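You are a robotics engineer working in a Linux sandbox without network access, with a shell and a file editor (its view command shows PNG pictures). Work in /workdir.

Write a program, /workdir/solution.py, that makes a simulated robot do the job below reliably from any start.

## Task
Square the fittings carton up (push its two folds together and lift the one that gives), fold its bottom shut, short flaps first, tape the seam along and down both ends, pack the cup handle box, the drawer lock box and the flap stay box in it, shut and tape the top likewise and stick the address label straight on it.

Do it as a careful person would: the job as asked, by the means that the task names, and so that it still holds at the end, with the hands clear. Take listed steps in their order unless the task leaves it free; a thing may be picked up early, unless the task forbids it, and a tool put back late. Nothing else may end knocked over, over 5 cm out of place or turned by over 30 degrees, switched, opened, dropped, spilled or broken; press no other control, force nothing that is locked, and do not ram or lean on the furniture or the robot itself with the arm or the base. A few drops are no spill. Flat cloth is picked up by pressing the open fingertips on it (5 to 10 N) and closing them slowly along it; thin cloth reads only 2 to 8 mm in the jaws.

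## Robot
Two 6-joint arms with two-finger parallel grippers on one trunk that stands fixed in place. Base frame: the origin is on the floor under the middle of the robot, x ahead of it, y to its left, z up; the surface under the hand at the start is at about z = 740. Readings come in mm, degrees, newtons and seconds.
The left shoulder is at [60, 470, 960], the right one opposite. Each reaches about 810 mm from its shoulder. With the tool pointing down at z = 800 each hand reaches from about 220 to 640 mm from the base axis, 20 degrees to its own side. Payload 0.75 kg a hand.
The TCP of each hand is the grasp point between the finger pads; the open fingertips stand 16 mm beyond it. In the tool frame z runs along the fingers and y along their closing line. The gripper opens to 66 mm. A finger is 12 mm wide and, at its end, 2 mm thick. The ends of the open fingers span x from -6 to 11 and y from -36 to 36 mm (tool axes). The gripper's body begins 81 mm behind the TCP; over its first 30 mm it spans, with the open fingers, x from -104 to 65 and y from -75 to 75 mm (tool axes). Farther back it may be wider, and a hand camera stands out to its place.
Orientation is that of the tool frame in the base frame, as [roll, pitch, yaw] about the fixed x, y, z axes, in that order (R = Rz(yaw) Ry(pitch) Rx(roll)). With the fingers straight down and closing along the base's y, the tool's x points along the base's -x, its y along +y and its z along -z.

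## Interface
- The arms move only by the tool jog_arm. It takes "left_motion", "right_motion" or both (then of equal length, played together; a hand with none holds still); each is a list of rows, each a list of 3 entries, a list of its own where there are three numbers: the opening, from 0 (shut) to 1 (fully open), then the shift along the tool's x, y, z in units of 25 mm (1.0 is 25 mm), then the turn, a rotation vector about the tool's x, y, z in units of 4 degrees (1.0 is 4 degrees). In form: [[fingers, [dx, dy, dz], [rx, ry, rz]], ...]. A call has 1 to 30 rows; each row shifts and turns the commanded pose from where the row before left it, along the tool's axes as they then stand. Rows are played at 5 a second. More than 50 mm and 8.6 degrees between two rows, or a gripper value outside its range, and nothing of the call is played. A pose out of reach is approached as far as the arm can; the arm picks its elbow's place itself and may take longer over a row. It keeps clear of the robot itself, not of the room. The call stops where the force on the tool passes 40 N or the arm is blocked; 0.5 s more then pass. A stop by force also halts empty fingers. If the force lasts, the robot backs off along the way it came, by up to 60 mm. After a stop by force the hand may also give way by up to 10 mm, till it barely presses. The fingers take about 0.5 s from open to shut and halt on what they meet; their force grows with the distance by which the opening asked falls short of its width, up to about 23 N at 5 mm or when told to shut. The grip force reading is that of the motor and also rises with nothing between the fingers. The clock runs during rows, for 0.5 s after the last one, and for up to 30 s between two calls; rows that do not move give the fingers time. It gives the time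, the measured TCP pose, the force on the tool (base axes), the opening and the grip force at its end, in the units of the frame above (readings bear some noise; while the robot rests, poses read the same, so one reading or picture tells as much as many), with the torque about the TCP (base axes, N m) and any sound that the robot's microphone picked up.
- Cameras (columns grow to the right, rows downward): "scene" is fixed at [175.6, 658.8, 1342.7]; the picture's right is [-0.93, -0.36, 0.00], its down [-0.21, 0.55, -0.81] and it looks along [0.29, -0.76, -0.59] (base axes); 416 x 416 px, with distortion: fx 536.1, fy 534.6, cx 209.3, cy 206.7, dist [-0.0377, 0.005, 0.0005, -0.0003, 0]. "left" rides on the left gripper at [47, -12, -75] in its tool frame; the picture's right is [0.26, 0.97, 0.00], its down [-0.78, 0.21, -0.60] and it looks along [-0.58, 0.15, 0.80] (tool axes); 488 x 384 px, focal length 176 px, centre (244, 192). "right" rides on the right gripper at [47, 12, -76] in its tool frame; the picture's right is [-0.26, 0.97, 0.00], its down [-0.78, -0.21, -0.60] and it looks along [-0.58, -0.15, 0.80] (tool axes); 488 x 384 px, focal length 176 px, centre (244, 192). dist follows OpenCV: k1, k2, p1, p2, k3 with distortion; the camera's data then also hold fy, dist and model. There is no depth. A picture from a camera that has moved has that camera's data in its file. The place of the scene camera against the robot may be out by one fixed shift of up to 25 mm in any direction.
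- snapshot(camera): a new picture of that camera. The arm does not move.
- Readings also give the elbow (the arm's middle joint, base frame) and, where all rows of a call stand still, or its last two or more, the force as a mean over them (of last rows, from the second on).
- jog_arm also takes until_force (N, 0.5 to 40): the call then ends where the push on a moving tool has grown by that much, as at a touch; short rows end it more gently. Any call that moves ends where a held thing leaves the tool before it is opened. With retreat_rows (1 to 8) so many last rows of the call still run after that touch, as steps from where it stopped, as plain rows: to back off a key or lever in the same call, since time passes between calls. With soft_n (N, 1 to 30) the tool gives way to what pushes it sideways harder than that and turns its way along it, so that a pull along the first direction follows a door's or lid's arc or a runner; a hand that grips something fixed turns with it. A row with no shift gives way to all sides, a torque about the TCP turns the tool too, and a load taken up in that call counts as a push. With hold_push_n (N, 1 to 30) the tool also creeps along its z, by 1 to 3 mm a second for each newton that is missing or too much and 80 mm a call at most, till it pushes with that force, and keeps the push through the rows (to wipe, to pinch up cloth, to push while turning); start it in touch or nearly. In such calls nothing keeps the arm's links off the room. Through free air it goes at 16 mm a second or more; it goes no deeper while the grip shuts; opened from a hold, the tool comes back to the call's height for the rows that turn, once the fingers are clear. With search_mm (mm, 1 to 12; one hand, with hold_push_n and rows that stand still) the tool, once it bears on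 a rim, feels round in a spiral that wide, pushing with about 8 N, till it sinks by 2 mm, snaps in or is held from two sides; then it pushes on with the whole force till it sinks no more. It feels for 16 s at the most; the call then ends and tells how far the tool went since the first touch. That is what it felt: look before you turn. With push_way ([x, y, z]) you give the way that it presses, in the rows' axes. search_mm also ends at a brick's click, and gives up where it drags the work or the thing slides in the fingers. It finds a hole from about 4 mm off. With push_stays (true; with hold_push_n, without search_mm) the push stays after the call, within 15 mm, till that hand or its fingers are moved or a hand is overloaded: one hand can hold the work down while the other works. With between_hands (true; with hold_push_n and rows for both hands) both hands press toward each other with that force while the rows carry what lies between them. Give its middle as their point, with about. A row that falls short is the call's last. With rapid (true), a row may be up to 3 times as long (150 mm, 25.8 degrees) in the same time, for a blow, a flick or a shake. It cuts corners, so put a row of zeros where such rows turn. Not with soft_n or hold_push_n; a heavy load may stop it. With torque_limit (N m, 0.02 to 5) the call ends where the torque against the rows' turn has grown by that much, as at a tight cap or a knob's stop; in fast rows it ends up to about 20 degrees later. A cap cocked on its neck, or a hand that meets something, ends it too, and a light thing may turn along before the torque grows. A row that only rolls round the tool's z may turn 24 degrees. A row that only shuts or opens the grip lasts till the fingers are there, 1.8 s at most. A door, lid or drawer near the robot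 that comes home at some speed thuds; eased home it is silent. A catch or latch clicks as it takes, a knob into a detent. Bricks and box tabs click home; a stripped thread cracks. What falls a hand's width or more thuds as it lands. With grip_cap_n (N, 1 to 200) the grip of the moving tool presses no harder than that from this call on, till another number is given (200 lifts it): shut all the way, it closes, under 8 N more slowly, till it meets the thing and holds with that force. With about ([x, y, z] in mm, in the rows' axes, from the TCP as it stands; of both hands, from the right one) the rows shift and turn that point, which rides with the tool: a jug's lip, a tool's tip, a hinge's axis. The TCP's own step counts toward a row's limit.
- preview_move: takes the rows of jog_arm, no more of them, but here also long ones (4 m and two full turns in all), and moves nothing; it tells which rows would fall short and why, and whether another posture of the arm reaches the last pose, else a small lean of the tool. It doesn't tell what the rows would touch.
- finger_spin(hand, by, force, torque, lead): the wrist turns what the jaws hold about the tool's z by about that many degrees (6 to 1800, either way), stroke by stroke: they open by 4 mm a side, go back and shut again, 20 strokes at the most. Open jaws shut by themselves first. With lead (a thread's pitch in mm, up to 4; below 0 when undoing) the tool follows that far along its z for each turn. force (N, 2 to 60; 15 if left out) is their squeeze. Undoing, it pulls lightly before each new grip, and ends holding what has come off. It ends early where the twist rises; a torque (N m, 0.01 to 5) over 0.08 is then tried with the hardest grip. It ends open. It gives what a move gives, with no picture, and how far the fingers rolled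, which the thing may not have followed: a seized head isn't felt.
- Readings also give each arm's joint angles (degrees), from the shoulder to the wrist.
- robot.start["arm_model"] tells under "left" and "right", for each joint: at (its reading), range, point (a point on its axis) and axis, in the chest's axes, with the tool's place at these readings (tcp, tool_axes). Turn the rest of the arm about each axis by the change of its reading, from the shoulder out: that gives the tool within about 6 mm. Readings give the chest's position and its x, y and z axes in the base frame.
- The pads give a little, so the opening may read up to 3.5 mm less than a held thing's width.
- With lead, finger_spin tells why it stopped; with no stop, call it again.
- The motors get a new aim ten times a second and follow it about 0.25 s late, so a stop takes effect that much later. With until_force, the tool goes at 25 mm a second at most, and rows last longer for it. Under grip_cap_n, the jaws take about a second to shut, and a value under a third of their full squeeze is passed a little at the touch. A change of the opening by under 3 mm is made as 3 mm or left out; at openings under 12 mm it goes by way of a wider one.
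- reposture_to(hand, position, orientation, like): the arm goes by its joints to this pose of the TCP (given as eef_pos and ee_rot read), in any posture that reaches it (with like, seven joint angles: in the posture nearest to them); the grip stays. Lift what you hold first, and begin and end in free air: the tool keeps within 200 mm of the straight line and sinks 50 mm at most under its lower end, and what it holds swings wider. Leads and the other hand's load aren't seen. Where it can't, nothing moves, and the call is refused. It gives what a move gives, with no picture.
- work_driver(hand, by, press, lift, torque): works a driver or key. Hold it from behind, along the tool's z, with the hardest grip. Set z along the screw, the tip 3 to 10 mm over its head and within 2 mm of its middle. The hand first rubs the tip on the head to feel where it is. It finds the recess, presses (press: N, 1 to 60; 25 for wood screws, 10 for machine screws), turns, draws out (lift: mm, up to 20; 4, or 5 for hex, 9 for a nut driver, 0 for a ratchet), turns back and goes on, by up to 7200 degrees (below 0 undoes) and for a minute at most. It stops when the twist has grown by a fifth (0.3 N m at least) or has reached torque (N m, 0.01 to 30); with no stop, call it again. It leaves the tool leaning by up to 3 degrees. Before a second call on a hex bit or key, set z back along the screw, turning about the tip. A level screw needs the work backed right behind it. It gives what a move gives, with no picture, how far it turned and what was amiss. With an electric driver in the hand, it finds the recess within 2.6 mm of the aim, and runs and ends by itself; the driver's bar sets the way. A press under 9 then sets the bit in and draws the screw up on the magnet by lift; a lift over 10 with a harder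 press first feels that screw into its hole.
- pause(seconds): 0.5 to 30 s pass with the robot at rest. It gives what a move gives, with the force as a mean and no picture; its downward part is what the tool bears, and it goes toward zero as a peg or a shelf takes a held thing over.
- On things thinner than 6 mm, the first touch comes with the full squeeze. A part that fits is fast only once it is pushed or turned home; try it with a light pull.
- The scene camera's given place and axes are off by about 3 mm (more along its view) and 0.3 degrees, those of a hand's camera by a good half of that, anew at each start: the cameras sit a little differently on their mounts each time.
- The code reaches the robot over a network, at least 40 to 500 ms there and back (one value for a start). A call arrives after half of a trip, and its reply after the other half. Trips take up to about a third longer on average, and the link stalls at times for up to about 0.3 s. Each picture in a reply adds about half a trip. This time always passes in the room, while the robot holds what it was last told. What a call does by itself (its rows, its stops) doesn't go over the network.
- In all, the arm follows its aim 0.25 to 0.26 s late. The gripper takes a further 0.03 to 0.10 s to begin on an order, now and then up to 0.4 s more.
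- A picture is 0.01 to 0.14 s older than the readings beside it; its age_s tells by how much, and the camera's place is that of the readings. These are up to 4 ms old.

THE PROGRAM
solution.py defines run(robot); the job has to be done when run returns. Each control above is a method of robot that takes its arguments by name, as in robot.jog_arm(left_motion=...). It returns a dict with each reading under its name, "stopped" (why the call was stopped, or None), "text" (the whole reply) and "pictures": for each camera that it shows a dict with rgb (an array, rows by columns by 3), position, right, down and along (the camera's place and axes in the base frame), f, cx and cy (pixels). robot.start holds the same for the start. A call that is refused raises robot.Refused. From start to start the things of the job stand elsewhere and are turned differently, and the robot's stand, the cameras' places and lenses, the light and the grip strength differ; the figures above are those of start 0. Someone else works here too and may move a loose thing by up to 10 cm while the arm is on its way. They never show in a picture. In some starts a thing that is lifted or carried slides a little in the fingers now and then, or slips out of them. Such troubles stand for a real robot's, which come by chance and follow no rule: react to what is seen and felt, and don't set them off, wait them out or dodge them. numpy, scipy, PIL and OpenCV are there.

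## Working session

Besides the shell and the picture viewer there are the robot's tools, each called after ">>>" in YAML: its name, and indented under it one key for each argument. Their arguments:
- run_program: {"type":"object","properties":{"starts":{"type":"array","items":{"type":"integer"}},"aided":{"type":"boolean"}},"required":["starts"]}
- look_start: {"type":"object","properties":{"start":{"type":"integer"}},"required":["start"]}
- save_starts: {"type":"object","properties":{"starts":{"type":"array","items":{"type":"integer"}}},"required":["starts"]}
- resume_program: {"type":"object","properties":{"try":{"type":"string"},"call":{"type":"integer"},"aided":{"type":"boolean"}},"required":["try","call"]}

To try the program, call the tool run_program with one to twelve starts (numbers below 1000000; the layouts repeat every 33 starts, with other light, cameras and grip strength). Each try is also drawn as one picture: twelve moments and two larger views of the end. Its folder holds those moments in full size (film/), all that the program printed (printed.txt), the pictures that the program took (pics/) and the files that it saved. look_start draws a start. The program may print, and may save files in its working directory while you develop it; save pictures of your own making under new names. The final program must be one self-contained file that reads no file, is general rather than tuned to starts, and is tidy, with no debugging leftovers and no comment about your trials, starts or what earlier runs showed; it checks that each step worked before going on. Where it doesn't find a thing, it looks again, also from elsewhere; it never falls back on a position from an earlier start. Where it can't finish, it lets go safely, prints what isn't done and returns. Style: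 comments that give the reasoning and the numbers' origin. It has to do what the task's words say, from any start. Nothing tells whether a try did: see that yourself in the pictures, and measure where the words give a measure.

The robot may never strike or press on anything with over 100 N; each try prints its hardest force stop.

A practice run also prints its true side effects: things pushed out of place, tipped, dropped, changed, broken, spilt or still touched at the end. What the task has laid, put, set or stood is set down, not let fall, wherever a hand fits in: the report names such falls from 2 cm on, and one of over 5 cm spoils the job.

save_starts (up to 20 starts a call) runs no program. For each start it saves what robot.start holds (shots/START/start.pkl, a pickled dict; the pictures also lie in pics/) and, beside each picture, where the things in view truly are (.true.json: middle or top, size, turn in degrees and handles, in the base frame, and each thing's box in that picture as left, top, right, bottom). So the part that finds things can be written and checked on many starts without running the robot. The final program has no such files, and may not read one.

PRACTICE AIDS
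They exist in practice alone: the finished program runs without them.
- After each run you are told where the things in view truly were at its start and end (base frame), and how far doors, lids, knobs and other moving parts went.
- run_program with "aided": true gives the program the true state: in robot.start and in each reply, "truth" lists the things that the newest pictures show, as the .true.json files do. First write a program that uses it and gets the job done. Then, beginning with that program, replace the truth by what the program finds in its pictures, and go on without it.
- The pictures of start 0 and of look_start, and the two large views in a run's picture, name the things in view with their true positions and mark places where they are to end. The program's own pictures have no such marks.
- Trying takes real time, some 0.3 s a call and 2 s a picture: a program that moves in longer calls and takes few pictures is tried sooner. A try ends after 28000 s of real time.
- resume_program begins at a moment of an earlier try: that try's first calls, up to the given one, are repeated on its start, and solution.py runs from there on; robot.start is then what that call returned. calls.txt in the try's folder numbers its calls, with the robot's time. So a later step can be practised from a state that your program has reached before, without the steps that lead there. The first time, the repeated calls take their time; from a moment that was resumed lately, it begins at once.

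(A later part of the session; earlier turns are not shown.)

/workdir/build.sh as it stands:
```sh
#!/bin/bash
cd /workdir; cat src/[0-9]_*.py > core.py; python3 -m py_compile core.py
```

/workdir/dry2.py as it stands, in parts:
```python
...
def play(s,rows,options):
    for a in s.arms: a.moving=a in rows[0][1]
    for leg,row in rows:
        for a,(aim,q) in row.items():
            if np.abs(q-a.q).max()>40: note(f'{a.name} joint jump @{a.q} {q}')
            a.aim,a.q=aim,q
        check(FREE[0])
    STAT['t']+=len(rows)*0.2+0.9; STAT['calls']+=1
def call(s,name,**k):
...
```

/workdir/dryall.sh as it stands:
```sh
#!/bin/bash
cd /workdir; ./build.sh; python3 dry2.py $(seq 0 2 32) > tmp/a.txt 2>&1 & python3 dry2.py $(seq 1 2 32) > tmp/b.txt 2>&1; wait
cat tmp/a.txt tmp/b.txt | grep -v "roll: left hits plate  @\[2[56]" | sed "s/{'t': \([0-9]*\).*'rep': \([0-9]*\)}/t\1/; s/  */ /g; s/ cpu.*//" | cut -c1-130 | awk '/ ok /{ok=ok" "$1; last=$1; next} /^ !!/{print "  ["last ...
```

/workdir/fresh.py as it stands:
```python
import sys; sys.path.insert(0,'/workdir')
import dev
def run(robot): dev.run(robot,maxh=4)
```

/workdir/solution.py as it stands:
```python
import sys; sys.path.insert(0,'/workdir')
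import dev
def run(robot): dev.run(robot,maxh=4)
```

```bash
cd /workdir; cat src/3_things.py
```

```text
# ---------------------------------------------------------------- the things and their shapes

CORNERS = np.array(list(product((-0.5, 0.5), repeat=3)))
RING = np.array([(cos(a), sin(a), z) for a in range(0, 360, 15) for z in (-0.5, 0.5)])
BOXES = {"red": (90, 45, 35), "blue": (85, 52, 40), "green": (100, 55, 42)}   # in the order of packing
BOX_NAMES = {"blue": "drawer lock box", "red": "flap stay box", "green": "cup handle box"}


def placed(parts, p, R):
    return [p + corners @ R.T for corners in parts]


class Block(NamedTuple):
    """A cuboid that stands on the table, its length along the yaw."""
    x: float
    y: float
    yaw: float
    length: float
    width: float
    height: float

    def at(self, along=0.0, across=0.0, z=TABLE):
        return point(self, z) + heading(self.yaw) * along + heading(self.yaw + 90) * across

    def corners(self):
        return self.at(z=TABLE + self.height / 2) + CORNERS * self[3:] @ turn(Z, self.yaw).T

    def rim(self):
        """Points round its foot."""
        return np.array([self.at(a * self.length, b * self.width) for side in (-0.5, 0.5)
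                         for share in np.linspace(-0.5, 0.5, 9) for a, b in ((side, share), (share, side))])

    def distance(self, points):
        beyond = np.abs((points - self.at(z=TABLE + self.height / 2)) @ turn(Z, self.yaw)) - np.divide(self[3:], 2)
        return float(np.linalg.norm(np.maximum(beyond, 0), axis=-1).min())


# Points on the outside of a hand, from the fingertips: a finger's wedge, with the jaws shut, and the rest.
FINGER = np.array([(x * (8 + 0.35 * back), 3 + 0.4 * back, -back) for back in range(0, 73, 8) for x in (-1, 0, 1)])
HAND = np.array([*product((0, 43), range(-75, 76, 25), [-97]),                 # the fingers' rail
                 *product([65], (-25, 25), [-97]),                             # the camera
                 *product([-104], (-22, 22), (-116, -156)),                    # the housing opposite it
                 *product((-30, 30), (-30, 30), (-140, -180, -220, -245))])    # the wrist


def hand(aims):
    return np.concatenate([aim.p + points @ aim.R.T for aim in aims
                           for finger in [FINGER + Y * aim.gap / 2] for points in (finger, finger * (1, -1, 1), HAND)])


# The carton's walls are 220 and 150 long and 101 high; the flaps are 76 deep and the board 3 thick.
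LONG, SHORT, FLAP = 220.0, 150.0, 76.0
HINGE_LONG, HINGE_SHORT = 50.5, 47.0   # from the walls' middle
STRAIGHT, SHUT = (0, 0, 0), (90, 90, 90)


def carton_parts(shear, upper, lower):
    """Walls and flaps round the z axis, the long walls along x. Shear is the angle at the first fold:
    0 flat, 90 square. upper and lower tell how far the short flaps and each long one are folded."""
    slant = SHORT * heading(180 - shear)
    folds = np.array([X * LONG, X * LONG + slant, slant, 0 * X]) - (X * LONG + slant) / 2
    parts = [folds]   # what is seen through the tube takes on its colour, so it counts as closed
    for k in range(4):
        a, b = folds[k], folds[(k + 1) % 4]
        along = unit(b - a)
        out, hinge = np.array([along[1], -along[0], 0]), HINGE_LONG if k % 2 else HINGE_SHORT
        middle, length = (a + b) / 2 + 1.5 * out, size(b - a)
        parts.append(middle + CORNERS @ [along * (length + 3), out * 3, Z * 2 * hinge])
        for up, angles in ((Z, upper), (-Z, lower)):
            angle = angles[(0, 1, 0, 2)[k]]
            way, face = up * cos(angle) - out * sin(angle), out * cos(angle) + up * sin(angle)
            parts.append(middle + up * hinge + way * FLAP / 2 + CORNERS @ [along * (length - 4), face * 3, way * FLAP])
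    return parts


class Carton(NamedTuple):
    """The carton, with its long walls along the yaw. It stands with one end up, or it lies on a long
    wall: then `upper` is the end that points away from the robot when the yaw is 90."""
    x: float
    y: float
    yaw: float
    shear: float = 90.0
    short: float = 0.0        # how far the upper flaps are folded
    long_left: float = 0.0
    long_right: float = 0.0
    lying: float = 0.0
    lower_shut: float = 0.0

    @property
    def u(self):
        return heading(self.yaw)

    @property
    def n(self):
        return heading(self.yaw - 90)

    @property
    def middle(self):
        """The middle of the walls."""
        if self.lying:
            return point(self, TABLE + 3.5 + SHORT / 2 * sin(self.shear))
        return point(self, TABLE + (52.5 if self.lower_shut else 126.0))

    @property
    def top(self):
        """The middle of the upper end, once that is shut."""
        return self.middle + Z * (HINGE_LONG + 3.5)

    def block(self):
        """What it takes up of the room, flaps and all."""
        corners = (np.concatenate(self.parts()) - point(self, TABLE)) @ turn(Z, self.yaw)
        return Block(*self[:3], *2 * np.abs(corners[:, :2]).max(0), corners[:, 2].max())

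    def parts(self):
        R = np.column_stack([self.u, Z, self.n]) if self.lying else turn(Z, self.yaw)
        return placed(carton_parts(self.shear, self[4:7], SHUT if self.lower_shut else STRAIGHT), self.middle, R)

    def put(self, xy, yaw):
        return self._replace(x=xy[0], y=xy[1], yaw=yaw)

    def towards(self, goal, share):
        x, y, yaw = np.add(self[:3], np.subtract(goal[:3], self[:3]) * share)
        return self.put((x, y), yaw)


# The tape gun in its own axes: from the handle's middle, x to the head, y to the side of the roll.
GUN = [CORNERS * (124, 20, 30) + (5, 0, 0), RING * (52, 52, 48) + (133, 26.5, 0)]
ROLLER = np.array([236.0, -32.5, 0])


class Gun(NamedTuple):
    """The tape gun on the table; `side` is 1 with the roll on its left, -1 when it is turned over."""
    x: float
    y: float
    yaw: float
    side: float = 1.0

    def pose(self):
        return point(self, TABLE + 29), turn(Z, self.yaw) @ np.diag([1, self.side, self.side])

    def blocks(self):
        p, R = self.pose()
        return [Block(*(p + R @ middle)[:2], self.yaw, *sides) for middle, sides in (((3, 0, 0), (130, 20, 45)), ((160, 18, 0), (180, 130, 58)))]


def feeder_shape(numbers):
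    """The dark feeder, 118 by 120 and 73 high, hidden in part by the label that sticks out at its front."""
    feeder = Block(*numbers, 116, 118, 73)
    return [feeder.corners()], [feeder.at(-26, 0, 815.5) + CORNERS * (114, 76, 0) @ turn(Z, feeder.yaw).T]


# ---------------------------------------------------------------- finding them

def find_table(views):
    """The table's near edge (x) and left edge (y): beyond them it is dark or coloured.
    What lies in the robot's shadow or out of sight isn't counted on."""
    grid, votes = level_grid((130, 560), (-450, 600), TABLE), -0.1
    for view in views:
        pale = np.where(view.saturation > 0.22, -1, np.clip((view.light - 0.52) / 0.1, -1, 1))
        votes += view.sample(np.where(view.evidence("card", *BOXES) > 0, 0.1, pale), grid)
    votes = np.clip(votes, -1, 1)
    near = np.cumsum(votes[:140].sum(0)).argmin()
    left = np.cumsum(votes[:, near:].sum(1)).argmax()
    return grid[left, near, :2]


def find_feeder(views, xs, ys):
    match = Match(views, [view.darkness() for view in views], feeder_shape)
    numbers = max((match.best([(*xy, yaw) for yaw in range(-45, 46, 15)], (10, 10, 8), 2)
                   for xy in match.spots(45, 110, 4, xs, ys)), key=match.agreement)
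    demand(match.agreement(numbers) > 0.5, "the label feeder isn't to be seen")
    return Block(*numbers, 118, 120, 75)


def find_box(views, colour, behind, near=None, floor=TABLE):
    """A box on any of its faces, hidden in part by the things that it may be behind; close to `near`, if that is given."""
    length, width, height = BOXES[colour]
    match = Match(views, [view.evidence(colour, filled=True, behind=behind) for view in views],
                  lambda box: ([Block(*box).corners() + Z * (floor - TABLE)],))
    if near:
        found = [match.refine(near, (6, 6, 6, 0, 0, 0))]
    else:
        faces = ((length, width, height), (length, height, width), (width, height, length))
        found = [match.best([(*xy, yaw, *face) for yaw in range(0, 180, 30)], (8, 8, 15, 0, 0, 0), 2)
                 for xy in match.spots(floor - TABLE + 20, 60) for face in faces]
    box = max(found, key=match.agreement)
    demand(match.agreement(box) > 0.6, f"the {BOX_NAMES[colour]} isn't to be seen")
    return Block(*box)


def find_gun(views, near=None):
    match = Match(views, [view.evidence("red", "tape") for view in views], lambda gun: (placed(GUN, *Gun(*gun).pose()),))
    if near:
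        gun = match.refine(near, (6, 6, 3, 0))
    else:   # the roll is what shows most
        gun = match.best([(*(xy - heading(yaw)[:2] * 125), yaw, side) for xy in match.spots(30, 100)
                          for yaw in range(0, 360, 20) for side in (1, -1)], (15, 15, 8, 0), 6)
    demand(match.agreement(gun) > 0.7, "the tape gun isn't to be seen")
    return Gun(gun[0], gun[1], wrap(gun[2]), gun[3])


def find_grasp(views, tips, axes, grasp, behind):
    """Where the fingertips are on the gun that they hold: it may have slid between them, and turned. The hand's
    own camera sees it large but end on; the other hand's sees it from the side, which counts for far more."""
    def slipped(numbers):
        return grasp[0] + (numbers[0], 0, numbers[1]), turn(Y, numbers[2]) @ grasp[1]

    def shape(numbers):
        p, R = slipped(numbers)
        return (placed(GUN, tips - axes @ R.T @ p, axes @ R.T),)

    match = Match(views, [view.evidence("red", "tape", behind=hiding) for view, hiding in zip(views, ((), behind))], shape, (0.05, 1))
    numbers = match.best([(along, 0, by) for along in range(-90, 11, 10) for by in (-15, 0, 15)], (5, 4, 4))
    demand(match.agreement(numbers) > 0.8, "the tape gun isn't to be seen in the jaws")
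    return slipped(numbers)


def find_carton(views, *expected, behind=()):
    """The carton in one of the expected states, near its expected place or else anywhere."""
    match = Match(views, [view.evidence("card", behind=behind) for view in views], lambda carton: (Carton(*carton).parts(),))

    def spread(carton):   # only long flaps that have been creased and aren't taped can stand at any angle
        loose = 8 * (10 < carton.long_left < 80)
        return 8, 8, 4, 0 if carton.lower_shut or carton.long_left > 80 else 4, 0, loose, loose, 0, 0

    # From its ends, a lying tube that leans one way looks much like one that leans the other.
    expected += tuple(carton._replace(shear=60) for carton in expected if carton.lying and carton.shear > 70 and not carton.lower_shut)
    found = [match.refine(carton, spread(carton)) for carton in expected]
    if max(map(match.agreement, found)) < 0.9:
        found += [match.best([carton.put(xy, carton.yaw + by) for xy in match.spots(40, 200, 2) for by in range(-90, 90, 20)],
                             np.multiply(spread(carton), 2)) for carton in expected]
    carton = max(found, key=match.agreement)
    demand(match.agreement(carton) > 0.8, "the carton isn't to be seen as it should be")
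    return Carton(*carton)


def find_flat_carton(views):
    """The flat carton, its yaw towards the fold that has the short wall on top. The outline is the same
    either way round; the slots between the flaps, 150 from that fold, tell which."""
    carton = find_carton(views, Carton(400, -250, 90, shear=3, lying=1))

    def slots(side):
        grid = np.array([[point(carton, 751) + carton.u * side * along + carton.n * across for along in range(25, 46)]
                         for across in (*range(-120, -60, 4), *range(60, 120, 4))])
        lights = [view.sample(view.light, grid) for view in views]
        return np.mean([1 - row.min() / np.median(row) for light in lights for row in light if row.min() > 0])

    return carton if slots(1) > slots(-1) else carton._replace(yaw=carton.yaw + 180)


def tape_seen(views, carton):
    """The taped shares of the seam and of the upper 30 mm of both end walls. Tape is redder than
    the card beside it, by 6 to 20 percent, or else it shines."""
    def share(line, views):
        grid = line + np.array([-8, 8, -45, 45])[:, None, None] * carton.n
        looks = [(view.sample((rgb[..., 0] + 4) / (rgb[..., 1] + 4), grid), view.sample(view.light, grid))
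                 for view in views for rgb in [cv2.blur(view.rgb.astype(np.float32), (3, 3))]]
        return np.any([(red[:2] > 1.04 * red[2:].max(0)) & (red[2:].max(0) > 0.9) | (light[:2] > 1.15 * light[2:].max(0)) & (red[2:].min(0) > 0.9)
                       for red, light in looks], 0).all(0).mean()

    legs = [share(carton.top + 113 * side * carton.u - np.outer(range(10, 31, 2), Z),
                  [view for view in views if (view.p - carton.top) @ carton.u * side > 113]) for side in (-1, 1)]
    return share(carton.top + np.outer(range(-100, 101, 4), carton.u), views), *legs


def label_on_feeder(view, feeder):
    """Whether the feeder's top is white in the middle and dark at the sides."""
    middle, sides = (view.sample(view.light, np.array([[feeder.at(along, across, 814) for across in rows] for along in range(-50, 20, 5)]))
                     for rows in (range(-25, 26, 5), (-50, 50)))
    return np.mean(middle > 0.6) > 0.5 and np.mean(sides < 0.5) > 0.6


def label_skew(views, carton):
    """The angle between the carton and the label, 114 by 76: the patch on its top that isn't card."""
    def patch(along, across, skew, sides=(114, 76, 0)):
        return [carton.top + along * carton.u + across * carton.n + CORNERS * sides @ turn(Z, carton.yaw + skew).T]

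    match = Match(views, [-view.evidence("card") * view.outline(patch(0, 0, 0, (LONG, SHORT, 0))) for view in views],
                  lambda numbers: (patch(*numbers),))
    numbers = match.best([(0, across, skew) for across in (0, 35) for skew in (-20, 0, 20)], (8, 8, 5))
    demand(match.agreement(numbers) > 0.7, "the label isn't on the carton")
    return numbers[2]


def still_there(views, carton, behind=()):
    match = Match(views, [view.evidence("card", behind=behind) for view in views], lambda carton: (Carton(*carton).parts(),))
    seen = match.refine(carton, (6, 6, 3, 0, 0, 0, 0, 0, 0), 1)
    return match.agreement(seen) > 0.85 and size((seen - carton)[:3] * (1, 1, 2)) < 12
```

```bash
cd /workdir; sed -i "s/    STAT\['t'\]+=len(rows)\*0.2+0.9; STAT\['calls'\]+=1/    s.heard+='rip'; STAT['t']+=len(rows)*0.2+0.9; STAT['calls']+=1/" dry2.py; time ./dryall.sh | grep -v "right hits gun" | tail -30; cat sm.sh tl.sh
```

```text
  [10] !! take: left hits carton free @[515. 200. 801.]
  [24] !! square: left hits plate free @[ 244. -137. 858.]
  [5] !! pack: left room @0 q[ 65. 45. 26. -5. 106. 64.] [ 304. -20. 1010.]
park: the flap stay box is still in the way
19 FAILED t178
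ok: 0 2 4 6 8 10 12 14 16 18 20 22 24 26 28 30 32 1 3 5 7 9 11 13 15 17 21 23 25 27 29 31
#!/bin/bash
# sm.sh run... : one-line step history + hitches
for r in "$@"; do for d in $(ls -d /workdir/runs/${r}*); do echo "$(basename $d): $(grep '^== \(CP\|STEP\|HITCH\|stopped\)\|Traceback\|Error' $d/log.txt | sed -E "s/== CP ([0-9]+).*/\1/; s/== STEP /:/; s/== HITCH Hitch\((.*)\)/ !!\1 /; s/fold_//; s/_flaps//" | cut -c1-120 | tr '\n' ' ' | sed 's/ :/:/g')"; done; done
#!/bin/bash
# tl.sh run cp [skip] [count]: log from a checkpoint on, terse
d=$(ls -d /workdir/runs/${1}* | sort | tail -1); n=$(grep -n "== CP $2 " $d/log.txt | head -1 | cut -d: -f1)
tail -n +$((n+${3:-0})) $d/log.txt | sed 's/  */ /g; s/\[ /[/g; s/\. / /g; s/\.\]/]/g; s/ o66//g; s/ t[0-9]* / /' | sed -E "s/ (back|front|left|right)B=(90|89)//g; s/ (left|right)W=[0-9]+//g" | awk '/^ heard/{sub(/^ heard /,""); gsub(/, /,""); h=" <"$0">"; next} {print substr($0,1,'${W:-120}') h; h=""}' | head -${4:-40}
real	3m45.748s
user	6m59.458s
sys	0m0.147s
```

```bash
cd /workdir; ./build.sh; cp fresh.py solution.py
```

```text
(no output)
```

>>> run_program:
  starts: [141,142,143,144]
  aided: true

```text
start 141: the program ran to its end; ended at 236 s after 152 calls; force stops 0; side effects: none; picture: runs/083_start141/film.png
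truly, at the start (base frame, mm): cup handle box middle [390.0, 71.0, 761.0], turned 95.0 degrees; fittings carton inside top [465.0, -261.0, 818.0], turned -104.0 degrees; drawer lock box middle [340.0, -53.0, 760.0], turned -122.0 degrees; flap stay box middle [460.0, -72.0, 757.0], turned -169.0 degrees; address label middle [569.0, 120.0, 815.0], turned -75.0 degrees; fittings carton left bottom flap middle [434.0, -218.0, 748.0], turned to 0.0 degrees (shut 90.0, open 0.0); fittings carton front bottom flap middle [422.0, -251.0, 742.0], turned to 0.0 degrees (shut 90.0, open 0.0); fittings carton back bottom flap middle [386.0, -397.0, 751.0], turned to 0.0 degrees (shut 90.0, open 0.0); fittings carton left wall middle [516.0, -238.0, 748.0], turned to 2.0 degrees (shut 90.0, open 0.0); fittings carton right bottom flap middle [382.0, -432.0, 744.0], turned to -0.0 degrees (shut 90.0, open 0.0); fittings carton back wall middle [473.0, -418.0, 751.0], turned to 178.0 degrees (shut 90.0, open 0.0); fittings carton right wall middle [464.0, -452.0, 744.0], turned to 2.0 degrees (shut 90.0, open 0.0); fittings carton left top flap middle [599.0, -258.0, 748.0], turned to 0.0 degrees (shut 90.0, open 0.0); fittings carton front top flap middle [594.0, -293.0, 742.0], turned to 0.0 degrees (shut 90.0, open 0.0); fittings carton back top flap middle [559.0, -439.0, 751.0], turned to 0.0 degrees (shut 90.0, open 0.0); fittings carton right top flap middle [547.0, -472.0, 744.0], turned to -0.0 degrees (shut 90.0, open 0.0)
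truly, at the end (base frame, mm): cup handle box middle [257.0, 230.0, 761.0], turned 90.0 degrees; fittings carton inside top [465.0, -261.0, 818.0], turned -104.0 degrees; drawer lock box middle [345.0, 214.0, 760.0], turned -90.0 degrees; flap stay box middle [492.0, 26.0, 757.0], turned -162.0 degrees; address label middle [569.0, 120.0, 815.0], turned -75.0 degrees; fittings carton back bottom flap middle [386.0, -397.0, 751.0], turned to 0.0 degrees (shut 90.0, open 0.0); fittings carton right bottom flap middle [382.0, -432.0, 744.0], turned to -0.0 degrees (shut 90.0, open 0.0); fittings carton right wall middle [464.0, -452.0, 744.0], turned to 2.0 degrees (shut 90.0, open 0.0); fittings carton back wall middle [473.0, -418.0, 751.0], turned to 178.0 degrees (shut 90.0, open 0.0); red tape gun middle [413.0, -607.0, 769.0], turned 13.0 degrees; fittings carton front bottom flap middle [422.0, -251.0, 742.0], turned to 0.0 degrees (shut 90.0, open 0.0); fittings carton right top flap middle [547.0, -472.0, 744.0], turned to -0.0 degrees (shut 90.0, open 0.0); fittings carton back top flap middle [559.0, -439.0, 751.0], turned to 0.0 degrees (shut 90.0, open 0.0); fittings carton left bottom flap middle [434.0, -218.0, 748.0], turned to 0.0 degrees (shut 90.0, open 0.0); fittings carton left wall middle [516.0, -238.0, 748.0], turned to 2.0 degrees (shut 90.0, open 0.0); fittings carton front top flap middle [594.0, -293.0, 742.0], turned to 0.0 degrees (shut 90.0, open 0.0)
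truly, parts that move: fittings carton left bottom flap turns from 90 (shut) to 0 (open) degrees: 0 at the start, 0 to 0 on the way, 0 at the end; fittings carton front bottom flap turns from 90 (shut) to 0 (open) degrees: 0 at the start, 0 to 0 on the way, 0 at the end; fittings carton back bottom flap turns from 90 (shut) to 0 (open) degrees: 0 at the start, 0 to 0 on the way, 0 at the end; fittings carton left wall turns from 90 (shut) to 0 (open) degrees: 2 at the start, 2 to 2 on the way, 2 at the end; fittings carton right bottom flap turns from 90 (shut) to 0 (open) degrees: -0 at the start, -0 to -0 on the way, -0 at the end; fittings carton back wall turns from 90 (shut) to 0 (open) degrees: 178 at the start, 178 to 178 on the way, 178 at the end; fittings carton right wall turns from 90 (shut) to 0 (open) degrees: 2 at the start, 2 to 2 on the way, 2 at the end; fittings carton left top flap turns from 90 (shut) to 0 (open) degrees: 0 at the start, 0 to 0 on the way, 0 at the end
park: the flap stay box isn't in the jaws
park: the flap stay box isn't in the jaws
park: the flap stay box isn't in the jaws
park: the flap stay box isn't in the jaws

start 142: the program ran to its end; ended at 597 s after 378 calls; force stops 0; side effects: none; picture: runs/083_start142/film.png
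truly, at the start (base frame, mm): fittings carton middle [459.0, -52.0, 742.0], turned -78.0 degrees; cup handle box middle [440.0, 275.0, 761.0], turned -164.0 degrees; fittings carton inside top [416.0, -62.0, 818.0], turned -78.0 degrees; drawer lock box middle [477.0, 159.0, 760.0], turned 131.0 degrees; flap stay box middle [598.0, 137.0, 757.0], turned -45.0 degrees; address label middle [632.0, 284.0, 815.0], turned -55.0 degrees; fittings carton left bottom flap middle [369.0, -36.0, 748.0], turned to 0.0 degrees (shut 90.0, open 0.0); fittings carton front bottom flap middle [372.0, -71.0, 742.0], turned to 0.0 degrees (shut 90.0, open 0.0); fittings carton back bottom flap middle [403.0, -217.0, 751.0], turned to 0.0 degrees (shut 90.0, open 0.0); fittings carton left wall middle [452.0, -18.0, 748.0], turned to 2.0 degrees (shut 90.0, open 0.0); fittings carton right bottom flap middle [415.0, -251.0, 744.0], turned to -0.0 degrees (shut 90.0, open 0.0); fittings carton back wall middle [490.0, -199.0, 751.0], turned to 178.0 degrees (shut 90.0, open 0.0); fittings carton right wall middle [498.0, -233.0, 744.0], turned to 2.0 degrees (shut 90.0, open 0.0); fittings carton left top flap middle [535.0, 0.0, 748.0], turned to 0.0 degrees (shut 90.0, open 0.0); fittings carton front top flap middle [546.0, -34.0, 742.0], turned to 0.0 degrees (shut 90.0, open 0.0); fittings carton back top flap middle [577.0, -180.0, 751.0], turned to 0.0 degrees (shut 90.0, open 0.0)
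truly, at the end (base frame, mm): cup handle box middle [440.0, 275.0, 761.0], turned -164.0 degrees; drawer lock box middle [360.0, 366.0, 760.0], turned -90.0 degrees; flap stay box middle [661.0, 103.0, 757.0], turned -45.0 degrees; address label middle [632.0, 284.0, 815.0], turned -55.0 degrees; fittings carton right bottom flap middle [415.0, -251.0, 744.0], turned to -0.0 degrees (shut 90.0, open 0.0); fittings carton back bottom flap middle [403.0, -217.0, 751.0], turned to 0.0 degrees (shut 90.0, open 0.0); fittings carton right wall middle [498.0, -233.0, 744.0], turned to 2.0 degrees (shut 90.0, open 0.0); red tape gun middle [599.0, -459.0, 769.0], turned 27.0 degrees; fittings carton back wall middle [490.0, -199.0, 751.0], turned to 178.0 degrees (shut 90.0, open 0.0); label feeder middle [654.0, 299.0, 777.0], turned -55.0 degrees
truly, parts that move: fittings carton left bottom flap turns from 90 (shut) to 0 (open) degrees: 0 at the start, 0 to 0 on the way, 0 at the end; fittings carton front bottom flap turns from 90 (shut) to 0 (open) degrees: 0 at the start, 0 to 0 on the way, 0 at the end; fittings carton back bottom flap turns from 90 (shut) to 0 (open) degrees: 0 at the start, 0 to 0 on the way, 0 at the end; fittings carton left wall turns from 90 (shut) to 0 (open) degrees: 2 at the start, 2 to 2 on the way, 2 at the end; fittings carton right bottom flap turns from 90 (shut) to 0 (open) degrees: -0 at the start, -0 to -0 on the way, -0 at the end; fittings carton back wall turns from 90 (shut) to 0 (open) degrees: 178 at the start, 178 to 178 on the way, 178 at the end; fittings carton right wall turns from 90 (shut) to 0 (open) degrees: 2 at the start, 2 to 2 on the way, 2 at the end; fittings carton left top flap turns from 90 (shut) to 0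 (open) degrees: 0 at the start, 0 to 0 on the way, 0 at the end
park: the flap stay box isn't in the jaws
park: the flap stay box is still in the way
park: the flap stay box is still in the way
park: the flap stay box is still in the way

start 143: the program ran to its end; ended at 1357 s after 806 calls; force stops 0; side effects: none; picture: runs/083_start143/film.png
truly, at the start (base frame, mm): cup handle box middle [418.0, 203.0, 761.0], turned 33.0 degrees; fittings carton inside top [237.0, -48.0, 818.0], turned -72.0 degrees; drawer lock box middle [281.0, 166.0, 760.0], turned -178.0 degrees; flap stay box middle [491.0, 68.0, 757.0], turned -40.0 degrees; address label middle [543.0, 199.0, 815.0], turned -86.0 degrees; fittings carton front top flap middle [364.0, -6.0, 742.0], turned to 0.0 degrees (shut 90.0, open 0.0); fittings carton left top flap middle [349.0, 26.0, 748.0], turned to 0.0 degrees (shut 90.0, open 0.0); fittings carton left wall middle [268.0, -1.0, 748.0], turned to 2.0 degrees (shut 90.0, open 0.0); fittings carton back top flap middle [411.0, -149.0, 751.0], turned to 0.0 degrees (shut 90.0, open 0.0); fittings carton back wall middle [326.0, -177.0, 751.0], turned to 178.0 degrees (shut 90.0, open 0.0); fittings carton left bottom flap middle [188.0, -27.0, 748.0], turned to 0.0 degrees (shut 90.0, open 0.0); fittings carton front bottom flap middle [195.0, -62.0, 742.0], turned to 0.0 degrees (shut 90.0, open 0.0); fittings carton back bottom flap middle [242.0, -204.0, 751.0], turned to 0.0 degrees (shut 90.0, open 0.0); label feeder middle [569.0, 201.0, 777.0], turned -86.0 degrees; leaflet middle [704.0, -101.0, 873.0], turned -98.0 degrees
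truly, at the end (base frame, mm): fittings carton middle [400.0, -69.0, 792.0], turned -40.0 degrees; address label middle [369.0, -96.0, 845.0], turned -129.0 degrees; red tape gun middle [396.0, -485.0, 769.0], turned 52.0 degrees; fittings carton right wall middle [438.0, -201.0, 792.0], turned to 89.1 degrees (shut 90.0, open 0.0); fittings carton right top flap middle [408.0, -176.0, 838.0], turned to 91.3 degrees (shut 90.0, open 0.0); fittings carton back wall middle [304.0, -189.0, 792.0], turned to 90.9 degrees (shut 90.0, open 0.0); label feeder middle [569.0, 201.0, 777.0], turned -86.0 degrees; fittings carton back top flap middle [328.0, -159.0, 843.0], turned to 90.0 degrees (shut 90.0, open 0.0); fittings carton front top flap middle [376.0, -99.0, 843.0], turned to 90.2 degrees (shut 90.0, open 0.0); fittings carton left top flap middle [296.0, -82.0, 839.0], turned to 90.7 degrees (shut 90.0, open 0.0); fittings carton left wall middle [266.0, -58.0, 792.0], turned to 89.1 degrees (shut 90.0, open 0.0)
truly, parts that move: fittings carton front top flap turns from 90 (shut) to 0 (open) degrees: 0 at the start, 0 to 90.4 on the way, 90.2 at the end; fittings carton left top flap turns from 90 (shut) to 0 (open) degrees: 0 at the start, 0 to 162.8 on the way, 90.7 at the end; fittings carton left wall turns from 90 (shut) to 0 (open) degrees: 2 at the start, 2 to 135 on the way, 89.1 at the end; fittings carton back top flap turns from 90 (shut) to 0 (open) degrees: 0 at the start, -1.8 to 90.4 on the way, 90 at the end; fittings carton back wall turns from 90 (shut) to 0 (open) degrees: 178 at the start, 45 to 178 on the way, 90.9 at the end; fittings carton left bottom flap turns from 90 (shut) to 0 (open) degrees: 0 at the start, 0 to 162.3 on the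 way, 89.7 at the end; fittings carton front bottom flap turns from 90 (shut) to 0 (open) degrees: 0 at the start, -1.5 to 90.3 on the way, 90 at the end; fittings carton back bottom flap turns from 90 (shut) to 0 (open) degrees: 0 at the start, -1.5 to 90.3 on the way, 90 at the end
tape: the roller has lost the carton
put gun back: the tape gun won't lie where it should
put gun back: the tape gun won't lie where it should
put gun back: the tape gun won't lie where it should
put gun back: the tape gun won't lie where it should

start 144: the program ran to its end; ended at 1468 s after 844 calls; force stops 0; side effects: none; picture: runs/083_start144/film.png
truly, at the start (base frame, mm): cup handle box middle [552.0, 265.0, 761.0], turned -11.0 degrees; fittings carton inside top [405.0, -156.0, 818.0], turned -116.0 degrees; drawer lock box middle [323.0, 107.0, 760.0], turned 178.0 degrees; flap stay box middle [452.0, 38.0, 757.0], turned 87.0 degrees; address label middle [638.0, 91.0, 815.0], turned -114.0 degrees; fittings carton front bottom flap middle [365.0, -137.0, 742.0], turned to 0.0 degrees (shut 90.0, open 0.0); fittings carton left bottom flap middle [384.0, -107.0, 748.0], turned to 0.0 degrees (shut 90.0, open 0.0); fittings carton back bottom flap middle [299.0, -271.0, 751.0], turned to 0.0 degrees (shut 90.0, open 0.0); fittings carton left wall middle [461.0, -144.0, 748.0], turned to 2.0 degrees (shut 90.0, open 0.0); fittings carton back wall middle [379.0, -310.0, 751.0], turned to 178.0 degrees (shut 90.0, open 0.0); fittings carton right bottom flap middle [287.0, -304.0, 744.0], turned to -0.0 degrees (shut 90.0, open 0.0); fittings carton right wall middle [364.0, -342.0, 744.0], turned to 2.0 degrees (shut 90.0, open 0.0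); fittings carton left top flap middle [537.0, -182.0, 748.0], turned to 0.0 degrees (shut 90.0, open 0.0); fittings carton front top flap middle [525.0, -215.0, 742.0], turned to 0.0 degrees (shut 90.0, open 0.0); fittings carton back top flap middle [459.0, -349.0, 751.0], turned to 0.0 degrees (shut 90.0, open 0.0); fittings carton right top flap middle [440.0, -379.0, 744.0], turned to -0.0 degrees (shut 90.0, open 0.0)
truly, at the end (base frame, mm): fittings carton middle [407.0, -68.0, 792.0], turned -39.0 degrees; address label middle [375.0, -95.0, 845.0], turned -130.0 degrees; red tape gun middle [481.0, -557.0, 769.0], turned 42.0 degrees; fittings carton right wall middle [445.0, -199.0, 792.0], turned to 89.2 degrees (shut 90.0, open 0.0); fittings carton right top flap middle [416.0, -175.0, 838.0], turned to 92.4 degrees (shut 90.0, open 0.0); fittings carton back wall middle [311.0, -188.0, 792.0], turned to 90.8 degrees (shut 90.0, open 0.0); fittings carton left wall middle [273.0, -57.0, 792.0], turned to 89.2 degrees (shut 90.0, open 0.0); fittings carton left top flap middle [302.0, -81.0, 838.0], turned to 92.0 degrees (shut 90.0, open 0.0)
truly, parts that move: fittings carton front bottom flap turns from 90 (shut) to 0 (open) degrees: 0 at the start, -1.5 to 90.4 on the way, 90 at the end; fittings carton left bottom flap turns from 90 (shut) to 0 (open) degrees: 0 at the start, 0 to 164.1 on the way, 89.7 at the end; fittings carton back bottom flap turns from 90 (shut) to 0 (open) degrees: 0 at the start, -1.5 to 90.4 on the way, 90 at the end; fittings carton left wall turns from 90 (shut) to 0 (open) degrees: 2 at the start, 2 to 135 on the way, 89.2 at the end; fittings carton back wall turns from 90 (shut) to 0 (open) degrees: 178 at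 the start, 45 to 178 on the way, 90.8 at the end; fittings carton right bottom flap turns from 90 (shut) to 0 (open) degrees: -0 at the start, -0 to 162.7 on the way, 89.7 at the end; fittings carton right wall turns from 90 (shut) to 0 (open) degrees: 2 at the start, 2 to 135 on the way, 89.2 at the end; fittings carton left top flap turns from 90 (shut) to 0 (open) degrees: 0 at the start, 0 to 164 on the way, 92 at the end
tape: the thing has left the fingers
tape: the thing has left the fingers
put gun back: the tape gun won't lie where it should
put gun back: the tape gun won't lie where it should
put gun back: the tape gun won't lie where it should
```

```bash
cd /workdir; ./sm.sh 083 | cut -c1-1100
```

```text
083_start141:  !!"the flap stay box isn't in the jaws"   !!"the flap stay box isn't in the jaws"   !!"the flap stay box isn't in the jaws"   !!"the flap stay box isn't in the jaws"   !!"the flap stay box isn't in the jaws"  == stopped 
083_start142:  !!"the flap stay box isn't in the jaws"   !!'the flap stay box is still in the way'   !!'the flap stay box is still in the way'   !!'the flap stay box is still in the way'   !!'the flap stay box is still in the way'  == stopped 
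083_start143: 111:square 124:square 148:roll 161:short 175:long 187:long 204:tape 250:roll 262:roll 273:roll 286:roll 298:pack 311:pack 336:pack 342:pack 371:pack 377:pack 404:pack 410:short 420:long 432:long 449:tape  !!'the roller has lost the carton'  509:tape 558:label 597:None  !!"the tape gun won't lie where it should"   !!"the tape gun won't lie where it should"   !!"the tape gun won't lie where it should"   !!"the tape gun won't lie where it should"  == stopped 
083_start144: 77:square 91:square 103:square 127:roll 140:short 155:long 167:long 184:tape 236:roll 248:roll 259:roll 272:roll 284:pack 297:pack 327:pack 333:pack 360:pack 366:pack 393:pack 399:short 409:long 421:long 438:tape  !!'the thing has left the fingers'  493:tape  !!'the thing has left the fingers'  574:tape 652:label 689:None  !!"the tape gun won't lie where it should"   !!"the tape gun won't lie where it should"   !!"the tape gun won't lie where it should"  == stopped 
```

View /workdir/runs/083_start144/film.png

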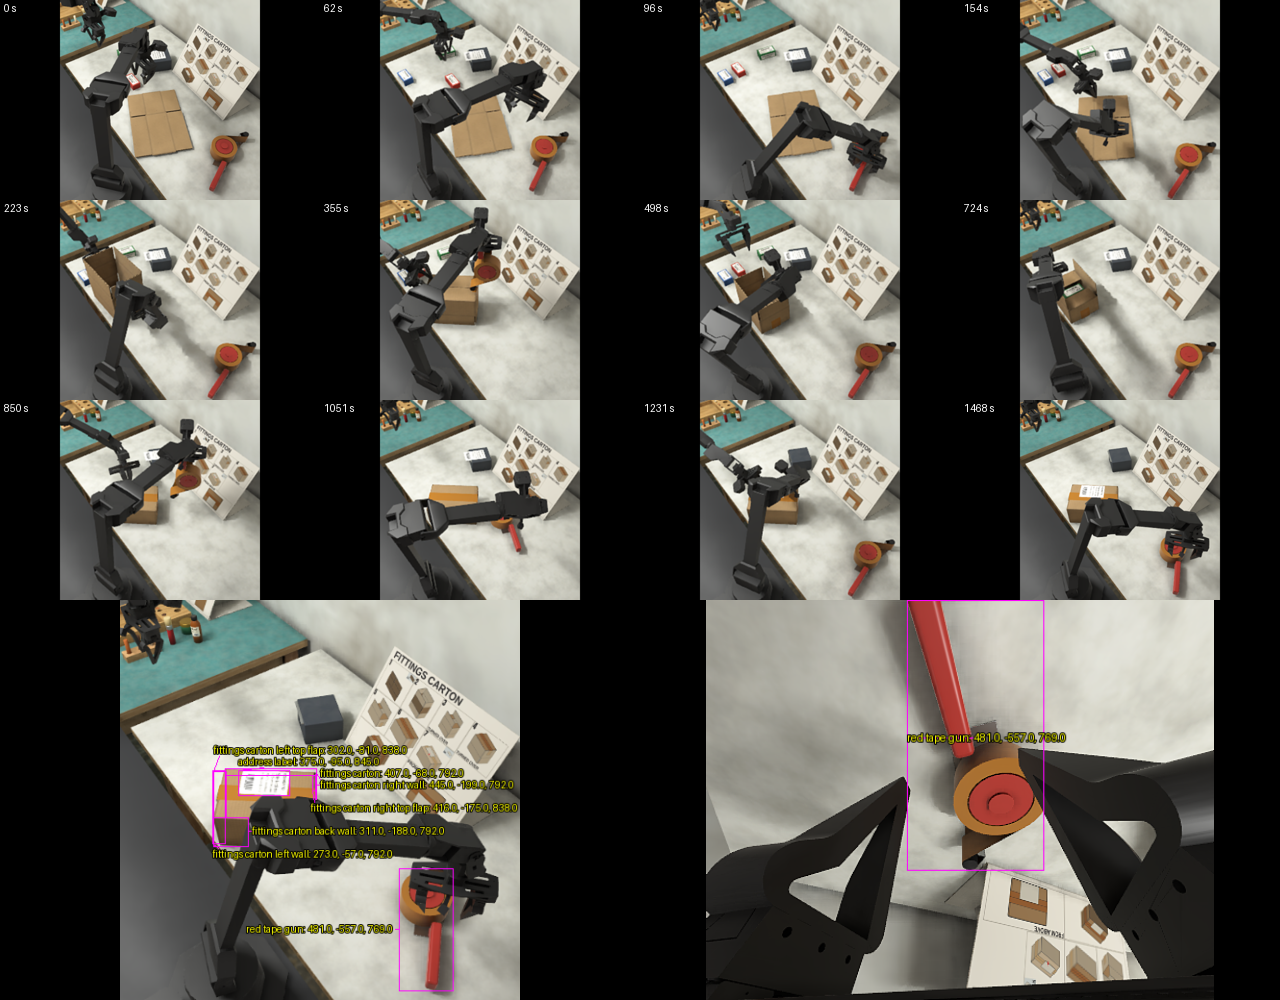

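```bash
cd /workdir; grep -n "find_gun" runs/083_start144/log.txt | head -1 | cut -c1-150;  ./tl.sh 083_start144 689 2 32; grep -n "find_gun" runs/083_start143/log.txt | head -1| cut -c1-150; ./tl.sh 083_start143 597 2 200 | grep find_gun | head -8
```

```text
13:   find_gun [ 425.1 -625.2   41.5   -1. ] agree 0.87 true [430.0, -628.0, 769.0] 23.0 0
#690 l [272 -45 1010] e[0 1 0] F[0 0 -2]
#691 r [441 -215 1010] e[0 -1 0] F[-1 0 -1]
#692 l [310 330 1000] e[0 1 -2] F[3 -1 1] | r [310 -450 1000] e[0 2 1] F[2 1 0]
#693 r [499 -621 970] e[0 2 2] F[-3 0 -1]
 find_gun [413.4 -645.5 16.4 1 ] agree 0.94 true [415.0, -644.0, 769.0] 17.0 0
#695 r [447 -636 878] e[1 0 2] F[4 -2 0]
#696 r [447 -636 803] e[1 1 0] F[0 0 1]
#697 r [447 -636 803] e[1 1 0] F[0 0 1]
 find_gun [419.4 -643.6 16.1 1 ] agree 0.96 true [415.0, -644.0, 769.0] 17.0 0
#699 r [453 -634 748] e[0 0 -1] F[-1 1 1]
#700 r [453 -634 748] e[1 0 -1] F[-2 1 1] o22
#701 r [451 -602 749] e[-2 -1 -2] F[4 -1 -5] o22
#702 r [451 -602 749] e[-1 0 0] F[3 -1 -2]
#703 r [451 -602 868] e[1 1 1] F[0 -1 -2]
#704 r [492 -565 970] e[-1 2 3] F[-3 0 -1]
 find_gun [422.1 -636.6 66.5 -1 ] agree 0.79 true [421.0, -630.0, 769.0] 42.0 0
#706 r [436 -604 878] e[0 1 1] F[4 -1 0]
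#707 r [436 -604 803] e[-2 0 1] F[0 0 2]
#708 r [436 -604 803] e[-2 0 1] F[0 0 1]
 find_gun [425.2 -622.9 43.1 -1 ] agree 0.87 true [421.0, -630.0, 769.0] 42.0 0
#710 r [451 -599 748] e[1 0 1] F[-2 0 1]
#711 r [451 -599 748] e[1 0 0] F[-2 0 1] o22
#712 r [451 -602 749] e[1 3 0] F[-2 2 0] o22
#713 r [451 -602 749] e[2 -1 0] F[-3 1 1]
#714 r [451 -602 868] e[2 -1 3] F[0 0 -1]
#715 r [492 -565 970] e[-1 2 1] F[-4 1 -1]
 find_gun [423 -636.1 67.1 -1 ] agree 0.79 true [421.0, -630.0, 769.0] 42.0 0
#717 r [437 -604 878] e[-1 1 -2] F[2 0 0]
#718 r [437 -604 803] e[-1 1 0] F[1 -1 1]
#719 r [437 -604 803] e[-2 1 -1] F[1 0 1]
 find_gun [425.7 -622.2 43.7 -1 ] agree 0.87 true [421.0, -630.0, 769.0] 42.0 0
#721 r [451 -598 748] e[3 0 1] F[-2 1 1]
13:   find_gun [ 360.3 -563.3   51.9   -1. ] agree 0.87 true [361.0, -564.0, 769.0] 32.0 0
 find_gun [414.4 -650.2 16.1 1 ] agree 0.94 true [410.0, -649.0, 769.0] 16.0 0
 find_gun [415.2 -649.8 15.8 1 ] agree 0.97 true [410.0, -649.0, 769.0] 16.0 0
 find_gun [365.3 -568 76.2 -1 ] agree 0.79 true [355.0, -562.0, 769.0] 51.0 0
 find_gun [369.3 -551.9 52.9 -1 ] agree 0.87 true [355.0, -562.0, 769.0] 51.0 0
 find_gun [359.1 -580 77.8 -1 ] agree 0.83 true [346.0, -572.0, 769.0] 51.0 0
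 find_gun [358.2 -563.7 52.5 -1 ] agree 0.87 true [346.0, -572.0, 769.0] 51.0 0
 find_gun [362.7 -581 78.8 -1 ] agree 0.82 true [349.0, -573.0, 769.0] 52.0 0
 find_gun [358.9 -568.1 53.4 -1 ] agree 0.88 true [349.0, -573.0, 769.0] 52.0 0
```

```bash
cd /workdir; cat runs/083_start141/log.txt | sed 's/  */ /g; s/\[ /[/g; s/\. / /g; s/\.\]/]/g; s/ o66//g' | grep -n "" | grep -B12 -A3 -m2 HITCH | cut -c1-150; grep find_box runs/083_start141/log.txt | head -3 | sed 's/  */ /g'; grep find_feeder runs/083_start141/log.txt| sed 's/  */ /g'
```

```text
55:#62 t103 l [477 -3 870] e[-2 1 -1] F[1 -1 -2] o0
56:#63 t104 r [310 -450 1010] e[0 0 0] F[1 0 -2]
57:#64 t105 r [310 -450 1000] e[-1 0 0] F[2 1 0]
58:#65 t107 l [448 39 925] e[-1 4 1] F[1 0 -2]
59: find_box [473 5.5 -165.4 90 35 45 ] agree 0.92 red true [470.0, 3.0, 757.0] -165.0 0
60:#67 t110 l [473 5 880] e[-1 0 1] F[-3 6 0] o55
61:#68 t112 l [473 5 830] e[-2 -1 0] F[0 0 1] o55
62: find_box [461.5 -2 -165.8 90 35 45 ] agree 0.86 red true [470.0, 3.0, 757.0] -165.0 0
63:#70 t113 l [462 -2 792] e[0 1 1] F[0 -1 1] o55
64:#71 t114 l [462 -2 792] e[0 1 1] F[0 -1 1] o55
65:#72 t115 l [462 -2 760] e[0 3 -3] F[-2 5 2] o55
66:#73 t117 l [462 -2 760] e[2 1 -2] F[0 2 2] o44
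67:== HITCH Hitch("the flap stay box isn't in the jaws")
68:#74 t118 l [463 -1 758] e[2 -2 5] F[-2 4 1]
69:#75 t120 l [435 -8 814] e[3 -3 7] F[3 -6 -2]
70:#76 t122 l [435 -8 950] e[2 -1 11] F[-1 2 -1]
--
72:#78 t126 r [309 -451 999] e[-1 1 -2] F[2 0 1]
73:#79 t128 r [308 -451 1064] e[-1 2 -1] F[0 0 -1]
74:#80 t129 r [310 -450 1000] e[-2 1 0] F[-1 0 0]
75:#81 t132 l [432 33 925] e[3 0 8] F[-3 2 0]
76: find_box [474.3 2.6 193.4 90 35 45 ] agree 0.90 red true [471.0, 1.0, 757.0] -165.0 0
77:#83 t136 l [474 3 880] e[2 -2 9] F[-3 5 0] o55
78:#84 t137 l [474 3 830] e[3 -4 8] F[0 0 1] o55
79: find_box [464.1 -1.8 189.2 90 35 45 ] agree 0.88 red true [471.0, 1.0, 757.0] -165.0 0
80:#86 t138 l [464 -2 792] e[-2 0 1] F[0 0 2] o55
81:#87 t139 l [464 -2 792] e[-2 0 1] F[0 0 1] o55
82:#88 t141 l [464 -2 760] e[-1 1 -3] F[0 1 1] o55
83:#89 t142 l [464 -2 760] e[0 0 -2] F[0 -1 0] o46
84:== HITCH Hitch("the flap stay box isn't in the jaws")
85:#90 t144 l [464 -2 758] e[0 2 -3] F[1 -2 0]
86:#91 t146 l [436 -6 814] e[2 4 -2] F[3 -5 -2]
87:#92 t148 l [436 -6 1010] e[2 3 2] F[-3 6 -2]
 find_box [465.3 -73.4 8.6 90. 45. 35. ] agree 0.86 red true [460.0, -72.0, 757.0] -169.0 0
 find_box [344.5 -53.3 60.1 85. 52. 40. ] agree 0.89 blue true [340.0, -53.0, 760.0] -122.0 0
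 find_box [393.6 71.5 94.3 100. 55. 42. ] agree 0.96 green true [390.0, 71.0, 761.0] 95.0 0
 find_feeder [599.5 127.9 14.1 118. 120. 75. ] agree 0.85 true [594.0, 127.0, 777.0] -75.0 0
```

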